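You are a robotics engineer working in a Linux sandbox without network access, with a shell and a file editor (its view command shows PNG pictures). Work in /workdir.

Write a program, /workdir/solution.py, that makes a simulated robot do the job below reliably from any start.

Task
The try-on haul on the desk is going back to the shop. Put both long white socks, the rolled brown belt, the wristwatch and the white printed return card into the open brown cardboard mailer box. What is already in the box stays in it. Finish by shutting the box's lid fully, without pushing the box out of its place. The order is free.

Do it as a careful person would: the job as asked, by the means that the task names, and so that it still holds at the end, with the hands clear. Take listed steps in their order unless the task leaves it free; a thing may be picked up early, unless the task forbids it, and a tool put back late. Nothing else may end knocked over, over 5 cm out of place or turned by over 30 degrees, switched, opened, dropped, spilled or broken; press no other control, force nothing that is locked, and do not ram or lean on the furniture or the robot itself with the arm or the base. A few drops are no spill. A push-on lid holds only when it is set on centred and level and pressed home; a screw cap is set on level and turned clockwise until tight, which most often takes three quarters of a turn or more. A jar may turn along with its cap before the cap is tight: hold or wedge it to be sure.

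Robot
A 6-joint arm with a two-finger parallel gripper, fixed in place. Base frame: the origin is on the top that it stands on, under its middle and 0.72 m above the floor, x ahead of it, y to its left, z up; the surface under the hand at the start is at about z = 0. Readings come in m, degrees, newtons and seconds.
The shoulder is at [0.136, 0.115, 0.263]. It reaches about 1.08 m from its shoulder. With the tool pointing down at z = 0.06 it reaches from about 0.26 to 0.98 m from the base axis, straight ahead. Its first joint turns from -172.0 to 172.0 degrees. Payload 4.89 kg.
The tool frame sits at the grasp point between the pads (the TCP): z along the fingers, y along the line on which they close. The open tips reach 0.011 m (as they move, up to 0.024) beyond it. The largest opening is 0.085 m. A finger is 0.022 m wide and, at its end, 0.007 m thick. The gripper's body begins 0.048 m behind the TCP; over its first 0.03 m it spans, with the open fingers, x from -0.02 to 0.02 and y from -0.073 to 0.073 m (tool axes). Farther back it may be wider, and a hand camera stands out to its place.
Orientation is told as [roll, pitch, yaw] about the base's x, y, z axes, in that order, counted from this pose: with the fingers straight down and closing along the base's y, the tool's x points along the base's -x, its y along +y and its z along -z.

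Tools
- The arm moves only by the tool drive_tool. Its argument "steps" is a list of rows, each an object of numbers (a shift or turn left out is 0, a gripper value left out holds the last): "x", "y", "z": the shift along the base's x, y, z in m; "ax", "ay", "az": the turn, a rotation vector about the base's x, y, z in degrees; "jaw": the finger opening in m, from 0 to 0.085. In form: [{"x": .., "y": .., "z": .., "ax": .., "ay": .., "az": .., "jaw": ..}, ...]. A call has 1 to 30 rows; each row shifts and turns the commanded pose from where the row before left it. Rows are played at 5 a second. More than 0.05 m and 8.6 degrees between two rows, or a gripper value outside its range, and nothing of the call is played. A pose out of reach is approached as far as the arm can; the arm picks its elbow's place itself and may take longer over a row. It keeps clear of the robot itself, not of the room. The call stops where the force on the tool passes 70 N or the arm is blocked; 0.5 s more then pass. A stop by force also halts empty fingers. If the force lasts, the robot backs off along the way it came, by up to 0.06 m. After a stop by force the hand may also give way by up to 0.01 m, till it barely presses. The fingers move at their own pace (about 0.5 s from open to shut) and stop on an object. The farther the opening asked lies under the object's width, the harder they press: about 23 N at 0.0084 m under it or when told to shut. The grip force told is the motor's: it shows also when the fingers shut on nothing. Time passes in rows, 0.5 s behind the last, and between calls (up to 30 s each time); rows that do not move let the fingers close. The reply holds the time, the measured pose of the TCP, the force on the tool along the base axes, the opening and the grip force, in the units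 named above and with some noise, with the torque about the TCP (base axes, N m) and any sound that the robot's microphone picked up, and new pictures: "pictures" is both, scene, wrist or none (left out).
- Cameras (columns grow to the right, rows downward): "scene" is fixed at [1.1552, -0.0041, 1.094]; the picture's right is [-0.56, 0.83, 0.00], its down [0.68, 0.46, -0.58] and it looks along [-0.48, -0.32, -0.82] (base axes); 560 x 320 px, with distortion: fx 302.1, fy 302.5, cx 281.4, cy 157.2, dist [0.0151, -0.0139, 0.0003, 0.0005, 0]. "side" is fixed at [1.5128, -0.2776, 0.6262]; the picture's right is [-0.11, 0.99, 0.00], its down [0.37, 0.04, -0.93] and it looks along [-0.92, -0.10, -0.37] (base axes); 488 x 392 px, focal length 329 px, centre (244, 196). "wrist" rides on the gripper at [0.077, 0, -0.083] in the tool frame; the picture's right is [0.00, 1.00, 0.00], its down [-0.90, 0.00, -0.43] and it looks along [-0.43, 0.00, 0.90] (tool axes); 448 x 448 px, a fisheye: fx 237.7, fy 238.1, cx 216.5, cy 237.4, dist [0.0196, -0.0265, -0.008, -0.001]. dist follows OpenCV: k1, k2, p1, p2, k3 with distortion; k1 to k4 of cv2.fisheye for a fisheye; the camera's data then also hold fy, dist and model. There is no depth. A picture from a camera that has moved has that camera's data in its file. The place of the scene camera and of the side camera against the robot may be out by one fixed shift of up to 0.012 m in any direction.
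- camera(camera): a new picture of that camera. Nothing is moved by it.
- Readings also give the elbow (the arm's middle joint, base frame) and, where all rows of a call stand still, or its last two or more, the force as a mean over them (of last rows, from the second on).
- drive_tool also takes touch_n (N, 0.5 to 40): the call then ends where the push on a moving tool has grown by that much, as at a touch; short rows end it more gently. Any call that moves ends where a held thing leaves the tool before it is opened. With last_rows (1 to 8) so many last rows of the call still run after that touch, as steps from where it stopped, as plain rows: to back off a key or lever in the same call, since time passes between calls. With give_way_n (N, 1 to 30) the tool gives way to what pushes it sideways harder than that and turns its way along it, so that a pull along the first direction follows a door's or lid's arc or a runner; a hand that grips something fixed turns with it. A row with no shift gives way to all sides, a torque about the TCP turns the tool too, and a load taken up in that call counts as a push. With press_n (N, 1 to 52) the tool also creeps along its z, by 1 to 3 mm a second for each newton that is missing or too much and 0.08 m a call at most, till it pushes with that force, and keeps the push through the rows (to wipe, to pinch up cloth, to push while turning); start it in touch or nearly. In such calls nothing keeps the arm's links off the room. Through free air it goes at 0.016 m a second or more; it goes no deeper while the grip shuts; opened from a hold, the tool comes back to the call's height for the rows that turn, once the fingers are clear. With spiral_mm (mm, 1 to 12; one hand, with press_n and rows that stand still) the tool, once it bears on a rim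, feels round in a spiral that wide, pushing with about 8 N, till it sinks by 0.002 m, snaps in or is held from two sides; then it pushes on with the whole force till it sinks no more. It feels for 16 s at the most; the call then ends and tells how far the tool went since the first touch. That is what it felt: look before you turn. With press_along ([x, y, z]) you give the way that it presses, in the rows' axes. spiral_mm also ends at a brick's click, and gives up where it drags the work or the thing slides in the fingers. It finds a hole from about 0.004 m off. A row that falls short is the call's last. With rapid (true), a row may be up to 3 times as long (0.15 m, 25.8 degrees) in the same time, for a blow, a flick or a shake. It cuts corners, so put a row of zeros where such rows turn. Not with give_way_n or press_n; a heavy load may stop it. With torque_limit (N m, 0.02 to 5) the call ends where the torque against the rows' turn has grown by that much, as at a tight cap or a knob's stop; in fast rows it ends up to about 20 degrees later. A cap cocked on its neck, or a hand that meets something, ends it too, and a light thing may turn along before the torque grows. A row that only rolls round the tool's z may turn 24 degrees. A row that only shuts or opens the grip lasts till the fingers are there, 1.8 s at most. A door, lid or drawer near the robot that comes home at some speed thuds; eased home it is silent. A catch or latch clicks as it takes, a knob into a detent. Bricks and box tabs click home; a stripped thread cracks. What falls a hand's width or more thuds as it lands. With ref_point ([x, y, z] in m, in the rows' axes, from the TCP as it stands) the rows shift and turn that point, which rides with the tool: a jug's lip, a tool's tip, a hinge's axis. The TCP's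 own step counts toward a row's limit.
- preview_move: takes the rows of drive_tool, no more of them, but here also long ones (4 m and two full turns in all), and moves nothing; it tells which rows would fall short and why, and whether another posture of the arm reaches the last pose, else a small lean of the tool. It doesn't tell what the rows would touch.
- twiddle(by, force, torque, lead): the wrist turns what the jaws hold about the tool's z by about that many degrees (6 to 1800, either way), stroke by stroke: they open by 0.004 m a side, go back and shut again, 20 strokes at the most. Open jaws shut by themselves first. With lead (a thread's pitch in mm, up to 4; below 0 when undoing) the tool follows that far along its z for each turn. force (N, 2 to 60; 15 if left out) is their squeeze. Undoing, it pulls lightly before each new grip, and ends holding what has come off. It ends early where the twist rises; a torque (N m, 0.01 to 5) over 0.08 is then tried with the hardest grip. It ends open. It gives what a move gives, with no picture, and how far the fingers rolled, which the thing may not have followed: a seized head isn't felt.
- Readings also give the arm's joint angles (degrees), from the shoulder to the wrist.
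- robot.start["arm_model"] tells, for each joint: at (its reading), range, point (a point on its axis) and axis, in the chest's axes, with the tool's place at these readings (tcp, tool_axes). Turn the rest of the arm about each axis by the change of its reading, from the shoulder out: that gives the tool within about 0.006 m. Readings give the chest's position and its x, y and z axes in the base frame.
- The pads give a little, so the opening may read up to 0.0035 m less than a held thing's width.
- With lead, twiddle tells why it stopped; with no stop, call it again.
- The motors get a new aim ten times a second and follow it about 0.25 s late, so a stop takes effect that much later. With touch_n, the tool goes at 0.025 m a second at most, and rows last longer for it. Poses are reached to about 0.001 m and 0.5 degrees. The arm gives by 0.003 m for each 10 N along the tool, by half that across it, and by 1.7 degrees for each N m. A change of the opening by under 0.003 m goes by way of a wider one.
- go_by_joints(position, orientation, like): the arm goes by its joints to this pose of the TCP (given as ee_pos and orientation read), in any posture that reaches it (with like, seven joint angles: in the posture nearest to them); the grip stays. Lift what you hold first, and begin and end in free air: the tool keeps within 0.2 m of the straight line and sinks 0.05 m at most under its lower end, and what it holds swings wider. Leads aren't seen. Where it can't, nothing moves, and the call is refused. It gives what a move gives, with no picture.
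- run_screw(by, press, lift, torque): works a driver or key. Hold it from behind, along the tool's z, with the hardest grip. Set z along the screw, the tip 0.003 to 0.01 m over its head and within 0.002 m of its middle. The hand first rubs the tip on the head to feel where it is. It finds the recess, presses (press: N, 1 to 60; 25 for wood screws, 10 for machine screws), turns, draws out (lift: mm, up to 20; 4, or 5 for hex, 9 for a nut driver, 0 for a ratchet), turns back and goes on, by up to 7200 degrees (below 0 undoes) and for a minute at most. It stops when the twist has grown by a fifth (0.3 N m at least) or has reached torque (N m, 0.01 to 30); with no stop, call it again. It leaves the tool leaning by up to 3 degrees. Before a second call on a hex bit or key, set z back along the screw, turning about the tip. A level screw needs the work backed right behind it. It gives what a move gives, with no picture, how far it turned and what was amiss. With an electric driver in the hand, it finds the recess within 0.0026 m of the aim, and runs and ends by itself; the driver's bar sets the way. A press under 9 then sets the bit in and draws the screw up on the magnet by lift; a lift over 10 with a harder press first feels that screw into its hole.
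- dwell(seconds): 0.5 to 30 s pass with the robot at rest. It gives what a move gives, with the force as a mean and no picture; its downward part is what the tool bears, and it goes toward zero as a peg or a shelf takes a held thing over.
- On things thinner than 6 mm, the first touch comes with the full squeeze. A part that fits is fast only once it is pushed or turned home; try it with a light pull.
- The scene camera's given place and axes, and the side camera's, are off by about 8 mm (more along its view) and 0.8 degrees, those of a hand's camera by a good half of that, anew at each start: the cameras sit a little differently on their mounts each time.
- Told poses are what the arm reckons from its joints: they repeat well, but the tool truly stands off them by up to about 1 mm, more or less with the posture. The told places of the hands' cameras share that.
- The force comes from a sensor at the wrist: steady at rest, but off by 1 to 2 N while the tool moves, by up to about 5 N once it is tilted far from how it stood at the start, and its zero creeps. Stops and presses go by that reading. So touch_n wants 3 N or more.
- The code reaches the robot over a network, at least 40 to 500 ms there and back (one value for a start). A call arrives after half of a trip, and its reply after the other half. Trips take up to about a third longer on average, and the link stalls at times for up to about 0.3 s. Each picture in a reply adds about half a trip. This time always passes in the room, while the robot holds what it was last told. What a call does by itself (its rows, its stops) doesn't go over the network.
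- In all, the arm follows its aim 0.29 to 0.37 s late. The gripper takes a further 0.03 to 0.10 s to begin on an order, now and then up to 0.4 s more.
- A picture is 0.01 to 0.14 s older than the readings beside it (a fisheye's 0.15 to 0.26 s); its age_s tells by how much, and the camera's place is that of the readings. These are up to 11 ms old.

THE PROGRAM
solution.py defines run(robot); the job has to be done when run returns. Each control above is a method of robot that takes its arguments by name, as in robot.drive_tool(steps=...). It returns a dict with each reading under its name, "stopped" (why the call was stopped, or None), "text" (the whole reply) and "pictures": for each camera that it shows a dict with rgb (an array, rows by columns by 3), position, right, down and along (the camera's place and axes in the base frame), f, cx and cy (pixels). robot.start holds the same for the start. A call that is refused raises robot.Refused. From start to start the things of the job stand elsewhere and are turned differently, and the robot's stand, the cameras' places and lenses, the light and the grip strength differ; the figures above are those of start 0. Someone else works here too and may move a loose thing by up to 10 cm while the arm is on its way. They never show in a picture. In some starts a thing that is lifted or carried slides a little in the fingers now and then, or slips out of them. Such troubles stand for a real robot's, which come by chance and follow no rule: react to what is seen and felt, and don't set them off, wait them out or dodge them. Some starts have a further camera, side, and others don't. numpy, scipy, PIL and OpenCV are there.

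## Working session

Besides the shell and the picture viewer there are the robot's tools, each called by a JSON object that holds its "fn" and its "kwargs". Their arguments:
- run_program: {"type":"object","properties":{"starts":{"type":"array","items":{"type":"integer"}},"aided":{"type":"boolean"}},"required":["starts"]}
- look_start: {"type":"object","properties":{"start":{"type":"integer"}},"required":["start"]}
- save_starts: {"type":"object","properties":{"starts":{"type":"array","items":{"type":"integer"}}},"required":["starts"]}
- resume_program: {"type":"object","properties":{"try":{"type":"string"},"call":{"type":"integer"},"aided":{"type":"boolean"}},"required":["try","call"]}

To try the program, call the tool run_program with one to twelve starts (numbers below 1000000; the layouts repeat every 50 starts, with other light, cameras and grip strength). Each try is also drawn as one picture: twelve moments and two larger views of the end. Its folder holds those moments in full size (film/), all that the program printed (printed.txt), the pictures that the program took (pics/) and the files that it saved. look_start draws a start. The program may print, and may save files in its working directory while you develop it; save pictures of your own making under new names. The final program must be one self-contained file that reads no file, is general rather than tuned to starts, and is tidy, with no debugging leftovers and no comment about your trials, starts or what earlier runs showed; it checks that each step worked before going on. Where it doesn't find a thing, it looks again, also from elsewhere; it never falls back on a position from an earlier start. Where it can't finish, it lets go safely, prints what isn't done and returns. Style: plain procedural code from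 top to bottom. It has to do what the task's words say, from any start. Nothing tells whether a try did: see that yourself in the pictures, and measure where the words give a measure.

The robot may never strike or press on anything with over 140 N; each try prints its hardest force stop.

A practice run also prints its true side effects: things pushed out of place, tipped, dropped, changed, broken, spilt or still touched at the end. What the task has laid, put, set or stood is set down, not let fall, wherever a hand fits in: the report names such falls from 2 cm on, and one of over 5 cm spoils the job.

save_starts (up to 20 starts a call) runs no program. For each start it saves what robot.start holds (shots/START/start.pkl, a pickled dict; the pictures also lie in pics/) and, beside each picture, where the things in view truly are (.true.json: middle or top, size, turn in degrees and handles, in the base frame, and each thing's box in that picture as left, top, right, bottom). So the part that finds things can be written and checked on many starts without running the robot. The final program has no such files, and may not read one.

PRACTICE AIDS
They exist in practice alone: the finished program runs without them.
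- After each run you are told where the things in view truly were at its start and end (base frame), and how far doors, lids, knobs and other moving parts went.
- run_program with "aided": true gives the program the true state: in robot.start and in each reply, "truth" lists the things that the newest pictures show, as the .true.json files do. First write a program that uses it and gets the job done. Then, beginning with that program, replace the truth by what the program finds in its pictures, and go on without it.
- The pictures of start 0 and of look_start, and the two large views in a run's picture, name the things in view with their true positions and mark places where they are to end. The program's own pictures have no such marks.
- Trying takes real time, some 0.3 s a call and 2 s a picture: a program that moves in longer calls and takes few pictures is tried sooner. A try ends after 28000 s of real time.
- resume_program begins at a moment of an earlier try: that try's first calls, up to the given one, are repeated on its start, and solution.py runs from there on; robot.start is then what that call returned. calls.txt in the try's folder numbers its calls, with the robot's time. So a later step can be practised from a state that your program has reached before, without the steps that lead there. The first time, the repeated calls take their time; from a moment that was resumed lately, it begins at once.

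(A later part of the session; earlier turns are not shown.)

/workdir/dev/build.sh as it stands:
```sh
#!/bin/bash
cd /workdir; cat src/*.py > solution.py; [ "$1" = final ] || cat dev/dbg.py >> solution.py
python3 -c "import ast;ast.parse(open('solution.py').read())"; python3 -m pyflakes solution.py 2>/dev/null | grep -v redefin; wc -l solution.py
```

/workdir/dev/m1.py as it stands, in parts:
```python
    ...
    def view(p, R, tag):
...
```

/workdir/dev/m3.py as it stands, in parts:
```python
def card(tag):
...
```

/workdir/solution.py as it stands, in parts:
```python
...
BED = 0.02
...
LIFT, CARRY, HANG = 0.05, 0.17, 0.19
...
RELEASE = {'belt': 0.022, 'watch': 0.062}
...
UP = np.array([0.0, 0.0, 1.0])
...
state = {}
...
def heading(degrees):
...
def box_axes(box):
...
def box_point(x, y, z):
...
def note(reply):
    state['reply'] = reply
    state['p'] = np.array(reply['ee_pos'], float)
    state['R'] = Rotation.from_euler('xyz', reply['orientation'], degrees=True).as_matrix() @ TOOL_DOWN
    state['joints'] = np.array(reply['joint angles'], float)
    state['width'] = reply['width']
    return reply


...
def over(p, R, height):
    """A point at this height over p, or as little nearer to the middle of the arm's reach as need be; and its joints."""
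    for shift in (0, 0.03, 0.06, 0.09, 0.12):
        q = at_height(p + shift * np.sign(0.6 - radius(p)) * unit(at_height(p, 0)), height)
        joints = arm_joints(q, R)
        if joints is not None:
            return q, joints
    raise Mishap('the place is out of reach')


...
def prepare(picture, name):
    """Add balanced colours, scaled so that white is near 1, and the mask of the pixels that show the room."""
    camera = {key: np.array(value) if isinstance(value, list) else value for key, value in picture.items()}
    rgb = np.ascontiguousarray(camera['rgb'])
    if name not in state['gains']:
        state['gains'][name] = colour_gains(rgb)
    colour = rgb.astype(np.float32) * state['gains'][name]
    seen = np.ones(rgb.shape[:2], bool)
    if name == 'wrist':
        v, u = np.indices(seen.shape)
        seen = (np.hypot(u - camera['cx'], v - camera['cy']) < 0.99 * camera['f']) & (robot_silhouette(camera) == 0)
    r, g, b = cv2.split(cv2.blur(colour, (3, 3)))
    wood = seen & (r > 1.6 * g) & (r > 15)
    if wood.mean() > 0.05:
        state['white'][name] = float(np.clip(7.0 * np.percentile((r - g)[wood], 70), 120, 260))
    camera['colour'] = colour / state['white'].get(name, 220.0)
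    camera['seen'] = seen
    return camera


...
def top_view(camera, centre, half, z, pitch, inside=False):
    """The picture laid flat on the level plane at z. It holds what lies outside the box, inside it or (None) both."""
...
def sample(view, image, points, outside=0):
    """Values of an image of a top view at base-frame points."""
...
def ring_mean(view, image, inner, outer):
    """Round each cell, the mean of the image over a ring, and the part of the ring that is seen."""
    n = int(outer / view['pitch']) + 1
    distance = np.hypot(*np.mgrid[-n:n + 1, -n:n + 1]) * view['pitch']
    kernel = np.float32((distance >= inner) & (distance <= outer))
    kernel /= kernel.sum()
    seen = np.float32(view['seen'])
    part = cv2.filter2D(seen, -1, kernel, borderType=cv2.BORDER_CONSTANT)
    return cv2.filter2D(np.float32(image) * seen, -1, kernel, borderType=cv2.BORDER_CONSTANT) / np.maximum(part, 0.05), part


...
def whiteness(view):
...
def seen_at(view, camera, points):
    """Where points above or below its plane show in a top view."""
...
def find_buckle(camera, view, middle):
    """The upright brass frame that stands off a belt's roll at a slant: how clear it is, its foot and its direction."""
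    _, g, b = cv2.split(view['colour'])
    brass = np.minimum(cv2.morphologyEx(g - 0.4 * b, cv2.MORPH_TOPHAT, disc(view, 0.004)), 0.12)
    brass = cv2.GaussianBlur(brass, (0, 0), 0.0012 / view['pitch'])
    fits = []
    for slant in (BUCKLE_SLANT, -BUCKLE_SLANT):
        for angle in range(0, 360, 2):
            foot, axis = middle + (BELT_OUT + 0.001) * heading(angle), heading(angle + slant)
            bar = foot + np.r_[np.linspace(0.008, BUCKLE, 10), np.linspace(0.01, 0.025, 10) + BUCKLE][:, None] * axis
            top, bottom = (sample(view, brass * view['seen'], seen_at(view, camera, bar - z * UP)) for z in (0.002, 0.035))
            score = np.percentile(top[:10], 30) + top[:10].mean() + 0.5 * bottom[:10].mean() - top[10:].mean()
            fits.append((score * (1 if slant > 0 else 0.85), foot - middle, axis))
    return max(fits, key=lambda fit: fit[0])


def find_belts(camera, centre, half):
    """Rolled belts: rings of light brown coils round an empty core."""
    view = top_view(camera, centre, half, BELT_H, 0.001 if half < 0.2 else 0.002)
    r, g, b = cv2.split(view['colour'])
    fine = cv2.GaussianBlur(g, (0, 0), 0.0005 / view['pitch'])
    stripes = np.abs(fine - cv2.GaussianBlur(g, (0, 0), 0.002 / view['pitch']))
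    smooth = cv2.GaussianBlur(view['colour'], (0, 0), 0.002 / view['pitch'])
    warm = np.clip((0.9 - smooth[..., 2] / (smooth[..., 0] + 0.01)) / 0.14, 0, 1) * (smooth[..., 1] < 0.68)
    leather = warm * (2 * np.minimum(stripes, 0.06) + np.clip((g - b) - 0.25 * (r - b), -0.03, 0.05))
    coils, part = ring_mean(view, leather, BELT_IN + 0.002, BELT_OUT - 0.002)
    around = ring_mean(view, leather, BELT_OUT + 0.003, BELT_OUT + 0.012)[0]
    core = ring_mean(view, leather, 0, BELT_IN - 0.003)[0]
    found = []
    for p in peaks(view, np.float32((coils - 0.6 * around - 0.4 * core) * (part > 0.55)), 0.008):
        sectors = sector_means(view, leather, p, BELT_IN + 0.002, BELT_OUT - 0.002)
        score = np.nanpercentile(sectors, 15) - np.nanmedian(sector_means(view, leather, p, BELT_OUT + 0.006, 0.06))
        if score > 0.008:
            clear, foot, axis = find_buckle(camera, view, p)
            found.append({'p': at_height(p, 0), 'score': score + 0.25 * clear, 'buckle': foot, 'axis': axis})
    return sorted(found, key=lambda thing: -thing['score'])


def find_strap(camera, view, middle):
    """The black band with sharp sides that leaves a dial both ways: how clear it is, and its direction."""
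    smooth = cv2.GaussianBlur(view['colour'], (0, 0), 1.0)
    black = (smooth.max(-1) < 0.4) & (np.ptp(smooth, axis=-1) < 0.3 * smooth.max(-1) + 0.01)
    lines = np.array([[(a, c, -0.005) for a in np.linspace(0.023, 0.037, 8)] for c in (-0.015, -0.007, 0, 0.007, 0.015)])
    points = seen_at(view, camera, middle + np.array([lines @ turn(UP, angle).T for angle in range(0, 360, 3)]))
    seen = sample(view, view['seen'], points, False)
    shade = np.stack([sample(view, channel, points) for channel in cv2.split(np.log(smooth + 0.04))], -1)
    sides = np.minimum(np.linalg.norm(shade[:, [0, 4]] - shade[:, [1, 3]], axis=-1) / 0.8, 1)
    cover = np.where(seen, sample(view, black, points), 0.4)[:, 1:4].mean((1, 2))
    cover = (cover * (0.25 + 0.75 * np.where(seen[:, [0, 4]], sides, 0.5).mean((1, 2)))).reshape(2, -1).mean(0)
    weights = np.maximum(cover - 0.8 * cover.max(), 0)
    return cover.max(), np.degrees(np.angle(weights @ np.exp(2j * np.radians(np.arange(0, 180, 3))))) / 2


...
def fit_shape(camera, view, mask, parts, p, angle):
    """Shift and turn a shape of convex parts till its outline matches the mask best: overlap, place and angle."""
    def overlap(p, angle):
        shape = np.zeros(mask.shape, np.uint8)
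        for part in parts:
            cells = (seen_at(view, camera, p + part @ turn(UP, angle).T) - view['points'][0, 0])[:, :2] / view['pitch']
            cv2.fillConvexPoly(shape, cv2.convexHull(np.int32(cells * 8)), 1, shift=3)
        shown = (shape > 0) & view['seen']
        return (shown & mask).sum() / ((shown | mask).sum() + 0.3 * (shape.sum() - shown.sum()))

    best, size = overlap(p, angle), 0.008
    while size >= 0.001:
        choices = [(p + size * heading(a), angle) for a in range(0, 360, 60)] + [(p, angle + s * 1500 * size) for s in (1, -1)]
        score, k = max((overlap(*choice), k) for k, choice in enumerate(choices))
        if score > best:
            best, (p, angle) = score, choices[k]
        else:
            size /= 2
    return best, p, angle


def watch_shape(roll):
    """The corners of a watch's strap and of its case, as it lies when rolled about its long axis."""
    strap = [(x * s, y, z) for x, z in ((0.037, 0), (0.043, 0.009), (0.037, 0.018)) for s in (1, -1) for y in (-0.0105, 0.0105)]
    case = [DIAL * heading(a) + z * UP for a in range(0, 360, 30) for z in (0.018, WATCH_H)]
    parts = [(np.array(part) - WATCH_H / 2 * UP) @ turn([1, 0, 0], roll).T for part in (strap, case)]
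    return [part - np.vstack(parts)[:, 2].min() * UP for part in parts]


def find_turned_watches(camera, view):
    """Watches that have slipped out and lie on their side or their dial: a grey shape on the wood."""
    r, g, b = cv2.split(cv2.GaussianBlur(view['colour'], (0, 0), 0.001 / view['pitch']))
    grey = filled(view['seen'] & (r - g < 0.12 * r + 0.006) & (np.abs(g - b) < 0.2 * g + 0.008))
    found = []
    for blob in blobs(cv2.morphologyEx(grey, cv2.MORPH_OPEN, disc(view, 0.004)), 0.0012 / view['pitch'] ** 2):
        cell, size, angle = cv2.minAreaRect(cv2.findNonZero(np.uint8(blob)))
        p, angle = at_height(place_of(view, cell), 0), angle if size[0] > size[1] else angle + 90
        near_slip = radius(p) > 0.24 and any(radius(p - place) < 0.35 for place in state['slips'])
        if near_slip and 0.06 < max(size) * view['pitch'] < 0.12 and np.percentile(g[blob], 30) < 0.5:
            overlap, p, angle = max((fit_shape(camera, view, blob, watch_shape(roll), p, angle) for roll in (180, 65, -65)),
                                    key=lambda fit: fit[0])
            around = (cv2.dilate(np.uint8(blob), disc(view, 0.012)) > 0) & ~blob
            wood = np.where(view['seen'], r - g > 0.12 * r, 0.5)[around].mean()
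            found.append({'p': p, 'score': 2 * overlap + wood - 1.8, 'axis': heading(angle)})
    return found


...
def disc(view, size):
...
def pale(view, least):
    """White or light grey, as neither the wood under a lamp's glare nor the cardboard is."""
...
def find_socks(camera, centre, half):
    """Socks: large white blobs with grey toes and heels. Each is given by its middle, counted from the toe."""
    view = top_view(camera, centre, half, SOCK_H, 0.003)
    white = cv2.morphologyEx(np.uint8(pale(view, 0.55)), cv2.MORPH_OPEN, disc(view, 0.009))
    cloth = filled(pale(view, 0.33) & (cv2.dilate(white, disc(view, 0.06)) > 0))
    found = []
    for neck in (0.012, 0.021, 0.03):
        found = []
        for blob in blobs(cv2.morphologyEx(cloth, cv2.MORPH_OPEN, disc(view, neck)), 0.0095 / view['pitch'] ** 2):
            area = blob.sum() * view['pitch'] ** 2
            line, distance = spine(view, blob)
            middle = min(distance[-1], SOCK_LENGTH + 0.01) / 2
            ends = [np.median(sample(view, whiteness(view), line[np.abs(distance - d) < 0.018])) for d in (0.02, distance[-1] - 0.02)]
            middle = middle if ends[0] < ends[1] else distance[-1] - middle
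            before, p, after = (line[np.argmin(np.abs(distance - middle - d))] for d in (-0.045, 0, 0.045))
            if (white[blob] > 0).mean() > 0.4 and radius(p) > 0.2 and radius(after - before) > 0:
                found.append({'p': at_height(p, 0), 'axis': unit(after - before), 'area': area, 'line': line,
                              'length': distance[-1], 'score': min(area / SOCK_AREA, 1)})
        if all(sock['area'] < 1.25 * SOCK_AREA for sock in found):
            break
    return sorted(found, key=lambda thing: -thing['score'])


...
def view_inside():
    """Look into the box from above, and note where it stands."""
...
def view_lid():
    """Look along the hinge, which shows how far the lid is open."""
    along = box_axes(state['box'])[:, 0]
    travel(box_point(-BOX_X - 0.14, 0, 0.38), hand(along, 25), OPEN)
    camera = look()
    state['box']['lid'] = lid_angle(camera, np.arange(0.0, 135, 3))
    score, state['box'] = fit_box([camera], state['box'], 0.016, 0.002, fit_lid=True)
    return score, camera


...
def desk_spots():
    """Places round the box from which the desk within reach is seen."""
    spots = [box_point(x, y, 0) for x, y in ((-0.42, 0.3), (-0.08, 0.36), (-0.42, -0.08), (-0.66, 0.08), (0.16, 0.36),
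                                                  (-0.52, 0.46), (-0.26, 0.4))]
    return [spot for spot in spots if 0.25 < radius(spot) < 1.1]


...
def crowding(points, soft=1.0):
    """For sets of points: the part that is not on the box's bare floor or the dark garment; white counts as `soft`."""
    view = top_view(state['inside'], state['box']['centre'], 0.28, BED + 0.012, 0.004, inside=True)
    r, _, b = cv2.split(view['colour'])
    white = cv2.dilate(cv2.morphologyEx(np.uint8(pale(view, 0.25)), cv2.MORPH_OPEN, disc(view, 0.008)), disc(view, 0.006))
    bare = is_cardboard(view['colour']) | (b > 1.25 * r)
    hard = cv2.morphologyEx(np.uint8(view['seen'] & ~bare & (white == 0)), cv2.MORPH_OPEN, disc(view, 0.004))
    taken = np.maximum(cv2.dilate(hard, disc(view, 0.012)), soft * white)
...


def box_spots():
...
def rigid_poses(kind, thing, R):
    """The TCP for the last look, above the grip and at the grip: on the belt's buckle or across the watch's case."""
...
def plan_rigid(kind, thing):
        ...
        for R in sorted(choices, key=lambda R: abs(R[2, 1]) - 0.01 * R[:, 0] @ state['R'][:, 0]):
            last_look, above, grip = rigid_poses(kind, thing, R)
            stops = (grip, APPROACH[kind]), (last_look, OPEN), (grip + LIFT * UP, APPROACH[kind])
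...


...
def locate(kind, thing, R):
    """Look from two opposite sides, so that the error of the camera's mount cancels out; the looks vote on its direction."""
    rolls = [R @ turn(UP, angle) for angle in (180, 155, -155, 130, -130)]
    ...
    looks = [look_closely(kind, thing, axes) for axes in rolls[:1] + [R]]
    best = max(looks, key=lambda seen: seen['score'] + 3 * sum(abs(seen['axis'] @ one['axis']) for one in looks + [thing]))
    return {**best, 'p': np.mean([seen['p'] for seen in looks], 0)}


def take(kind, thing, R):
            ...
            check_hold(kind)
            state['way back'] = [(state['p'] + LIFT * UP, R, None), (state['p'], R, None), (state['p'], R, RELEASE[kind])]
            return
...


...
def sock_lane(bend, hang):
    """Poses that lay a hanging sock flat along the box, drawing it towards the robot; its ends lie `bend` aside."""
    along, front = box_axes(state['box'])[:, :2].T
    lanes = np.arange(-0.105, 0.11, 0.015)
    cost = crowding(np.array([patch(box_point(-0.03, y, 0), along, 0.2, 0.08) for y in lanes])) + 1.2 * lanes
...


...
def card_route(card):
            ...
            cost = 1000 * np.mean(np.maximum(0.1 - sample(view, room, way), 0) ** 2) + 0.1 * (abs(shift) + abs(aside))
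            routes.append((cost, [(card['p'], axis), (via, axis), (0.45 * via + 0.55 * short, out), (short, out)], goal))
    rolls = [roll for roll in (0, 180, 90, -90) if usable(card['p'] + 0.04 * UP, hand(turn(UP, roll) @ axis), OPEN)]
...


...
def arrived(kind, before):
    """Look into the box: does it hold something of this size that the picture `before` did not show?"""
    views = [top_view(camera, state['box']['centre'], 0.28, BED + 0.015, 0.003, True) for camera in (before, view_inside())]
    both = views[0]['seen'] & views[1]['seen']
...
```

View /workdir/runs/028_start105/film.png

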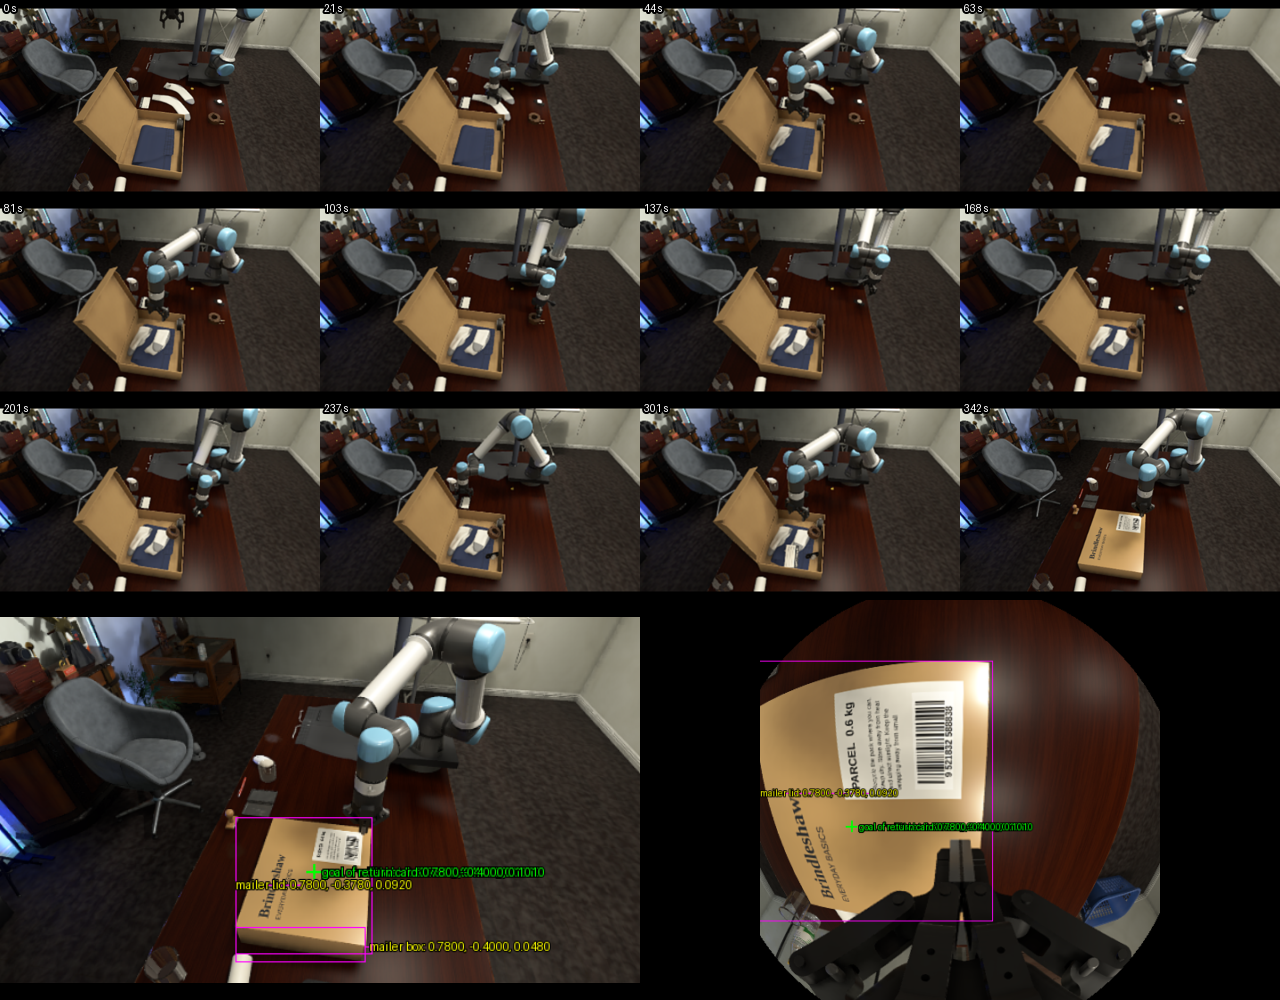

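```bash
cd /workdir; cp solution.py /tmp/before.py
python3 - <<'E'
import glob
def sub(old,new):
    hits=[f for f in glob.glob('src/*.py') if old in open(f).read()]
    assert len(hits)==1,(old,hits)
    s=open(hits[0]).read(); assert s.count(old)==1,old
    open(hits[0],'w').write(s.replace(old,new))
sub("    state['reply'] = reply\n","")
sub("    r, g, b = cv2.split(cv2.blur(colour, (3, 3)))","    r, g, _ = cv2.split(cv2.blur(colour, (3, 3)))")
sub("            last_look, above, grip = rigid_poses(kind, thing, R)","            last_look, _, grip = rigid_poses(kind, thing, R)")
sub("""    along, front = box_axes(state['box'])[:, :2].T
    spots = box_spots()""","""    along = box_axes(state['box'])[:, 0]
    spots = box_spots()""")
sub('"""A point at this height over p, or as little nearer to the middle of the arm\'s reach as need be; and its joints."""',
    '"""A point at this height over p, shifted towards the middle of the arm\'s reach if need be; and its joints."""')
sub("""    return cv2.filter2D(np.float32(image) * seen, -1, kernel, borderType=cv2.BORDER_CONSTANT) / np.maximum(part, 0.05), part""",
"""    total = cv2.filter2D(np.float32(image) * seen, -1, kernel, borderType=cv2.BORDER_CONSTANT)
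    return total / np.maximum(part, 0.05), part""")
sub("""            top, bottom = (sample(view, brass * view['seen'], seen_at(view, camera, bar - z * UP)) for z in (0.002, 0.035))""",
"""            top, bottom = (sample(view, brass * view['seen'], seen_at(view, camera, bar - z * UP))
                           for z in (0.002, 0.035))""")
sub("""    lines = np.array([[(a, c, -0.005) for a in np.linspace(0.023, 0.037, 8)] for c in (-0.015, -0.007, 0, 0.007, 0.015)])""",
"""    lines = np.array([[(a, c, -0.005) for a in np.linspace(0.023, 0.037, 8)]
                      for c in (-0.015, -0.007, 0, 0.007, 0.015)])""")
sub("""        choices = [(p + size * heading(a), angle) for a in range(0, 360, 60)] + [(p, angle + s * 1500 * size) for s in (1, -1)]""",
"""        choices = [(p + size * heading(a), angle) for a in range(0, 360, 60)]
        choices += [(p, angle + s * 1500 * size) for s in (1, -1)]""")
sub("""    strap = [(x * s, y, z) for x, z in ((0.037, 0), (0.043, 0.009), (0.037, 0.018)) for s in (1, -1) for y in (-0.0105, 0.0105)]""",
"""    strap = [(x * s, y, z) for x, z in ((0.037, 0), (0.043, 0.009), (0.037, 0.018))
             for s in (1, -1) for y in (-0.0105, 0.0105)]""")
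sub("""            overlap, p, angle = max((fit_shape(camera, view, blob, watch_shape(roll), p, angle) for roll in (180, 65, -65)),
                                    key=lambda fit: fit[0])""",
"""            fits = [fit_shape(camera, view, blob, watch_shape(roll), p, angle) for roll in (180, 65, -65)]
            overlap, p, angle = max(fits, key=lambda fit: fit[0])""")
sub("""            ends = [np.median(sample(view, whiteness(view), line[np.abs(distance - d) < 0.018])) for d in (0.02, distance[-1] - 0.02)]""",
"""            ends = [np.median(sample(view, whiteness(view), line[np.abs(distance - d) < 0.018]))
                    for d in (0.02, distance[-1] - 0.02)]""")
sub("""    white = cv2.dilate(cv2.morphologyEx(np.uint8(pale(view, 0.25)), cv2.MORPH_OPEN, disc(view, 0.008)), disc(view, 0.006))""",
"""    white = cv2.morphologyEx(np.uint8(pale(view, 0.25)), cv2.MORPH_OPEN, disc(view, 0.008))
    white = cv2.dilate(white, disc(view, 0.006))""")
sub('"""Look from two opposite sides, so that the error of the camera\'s mount cancels out; the looks vote on its direction."""',
    '"""Look from two opposite sides, so that the camera mount\'s error cancels out; the looks vote on the direction."""')
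sub("""    best = max(looks, key=lambda seen: seen['score'] + 3 * sum(abs(seen['axis'] @ one['axis']) for one in looks + [thing]))""",
"""    voters = looks + [thing]
    best = max(looks, key=lambda seen: seen['score'] + 3 * sum(abs(seen['axis'] @ one['axis']) for one in voters))""")
sub("""            state['way back'] = [(state['p'] + LIFT * UP, R, None), (state['p'], R, None), (state['p'], R, RELEASE[kind])]""",
"""            here = state['p']
            state['way back'] = [(here + LIFT * UP, R, None), (here, R, None), (here, R, RELEASE[kind])]""")
sub("""            routes.append((cost, [(card['p'], axis), (via, axis), (0.45 * via + 0.55 * short, out), (short, out)], goal))""",
"""            stops = [(card['p'], axis), (via, axis), (0.45 * via + 0.55 * short, out), (short, out)]
            routes.append((cost, stops, goal))""")
sub("""    views = [top_view(camera, state['box']['centre'], 0.28, BED + 0.015, 0.003, True) for camera in (before, view_inside())]""",
"""    cameras = before, view_inside()
    views = [top_view(camera, state['box']['centre'], 0.28, BED + 0.015, 0.003, True) for camera in cameras]""")
sub("""    spots = [box_point(x, y, 0) for x, y in ((-0.42, 0.3), (-0.08, 0.36), (-0.42, -0.08), (-0.66, 0.08), (0.16, 0.36),
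                                                  (-0.52, 0.46), (-0.26, 0.4))]""",
"""    places = (-0.42, 0.3), (-0.08, 0.36), (-0.42, -0.08), (-0.66, 0.08), (0.16, 0.36), (-0.52, 0.46), (-0.26, 0.4)
    spots = [box_point(x, y, 0) for x, y in places]""")
sub("""    found = []
    for neck in (0.012, 0.021, 0.03):""","""    for neck in (0.012, 0.021, 0.03):""")
E
dev/build.sh final; awk 'length>120{print FILENAME":"FNR}' solution.py; diff /tmp/before.py solution.py | grep -c '^[<>]'; python3 -c "
import importlib.util as u; s=u.spec_from_file_location('s','solution.py'); m=u.module_from_spec(s); s.loader.exec_module(m); print('imports ok')"
```

```text
1520 solution.py
53
imports ok
```

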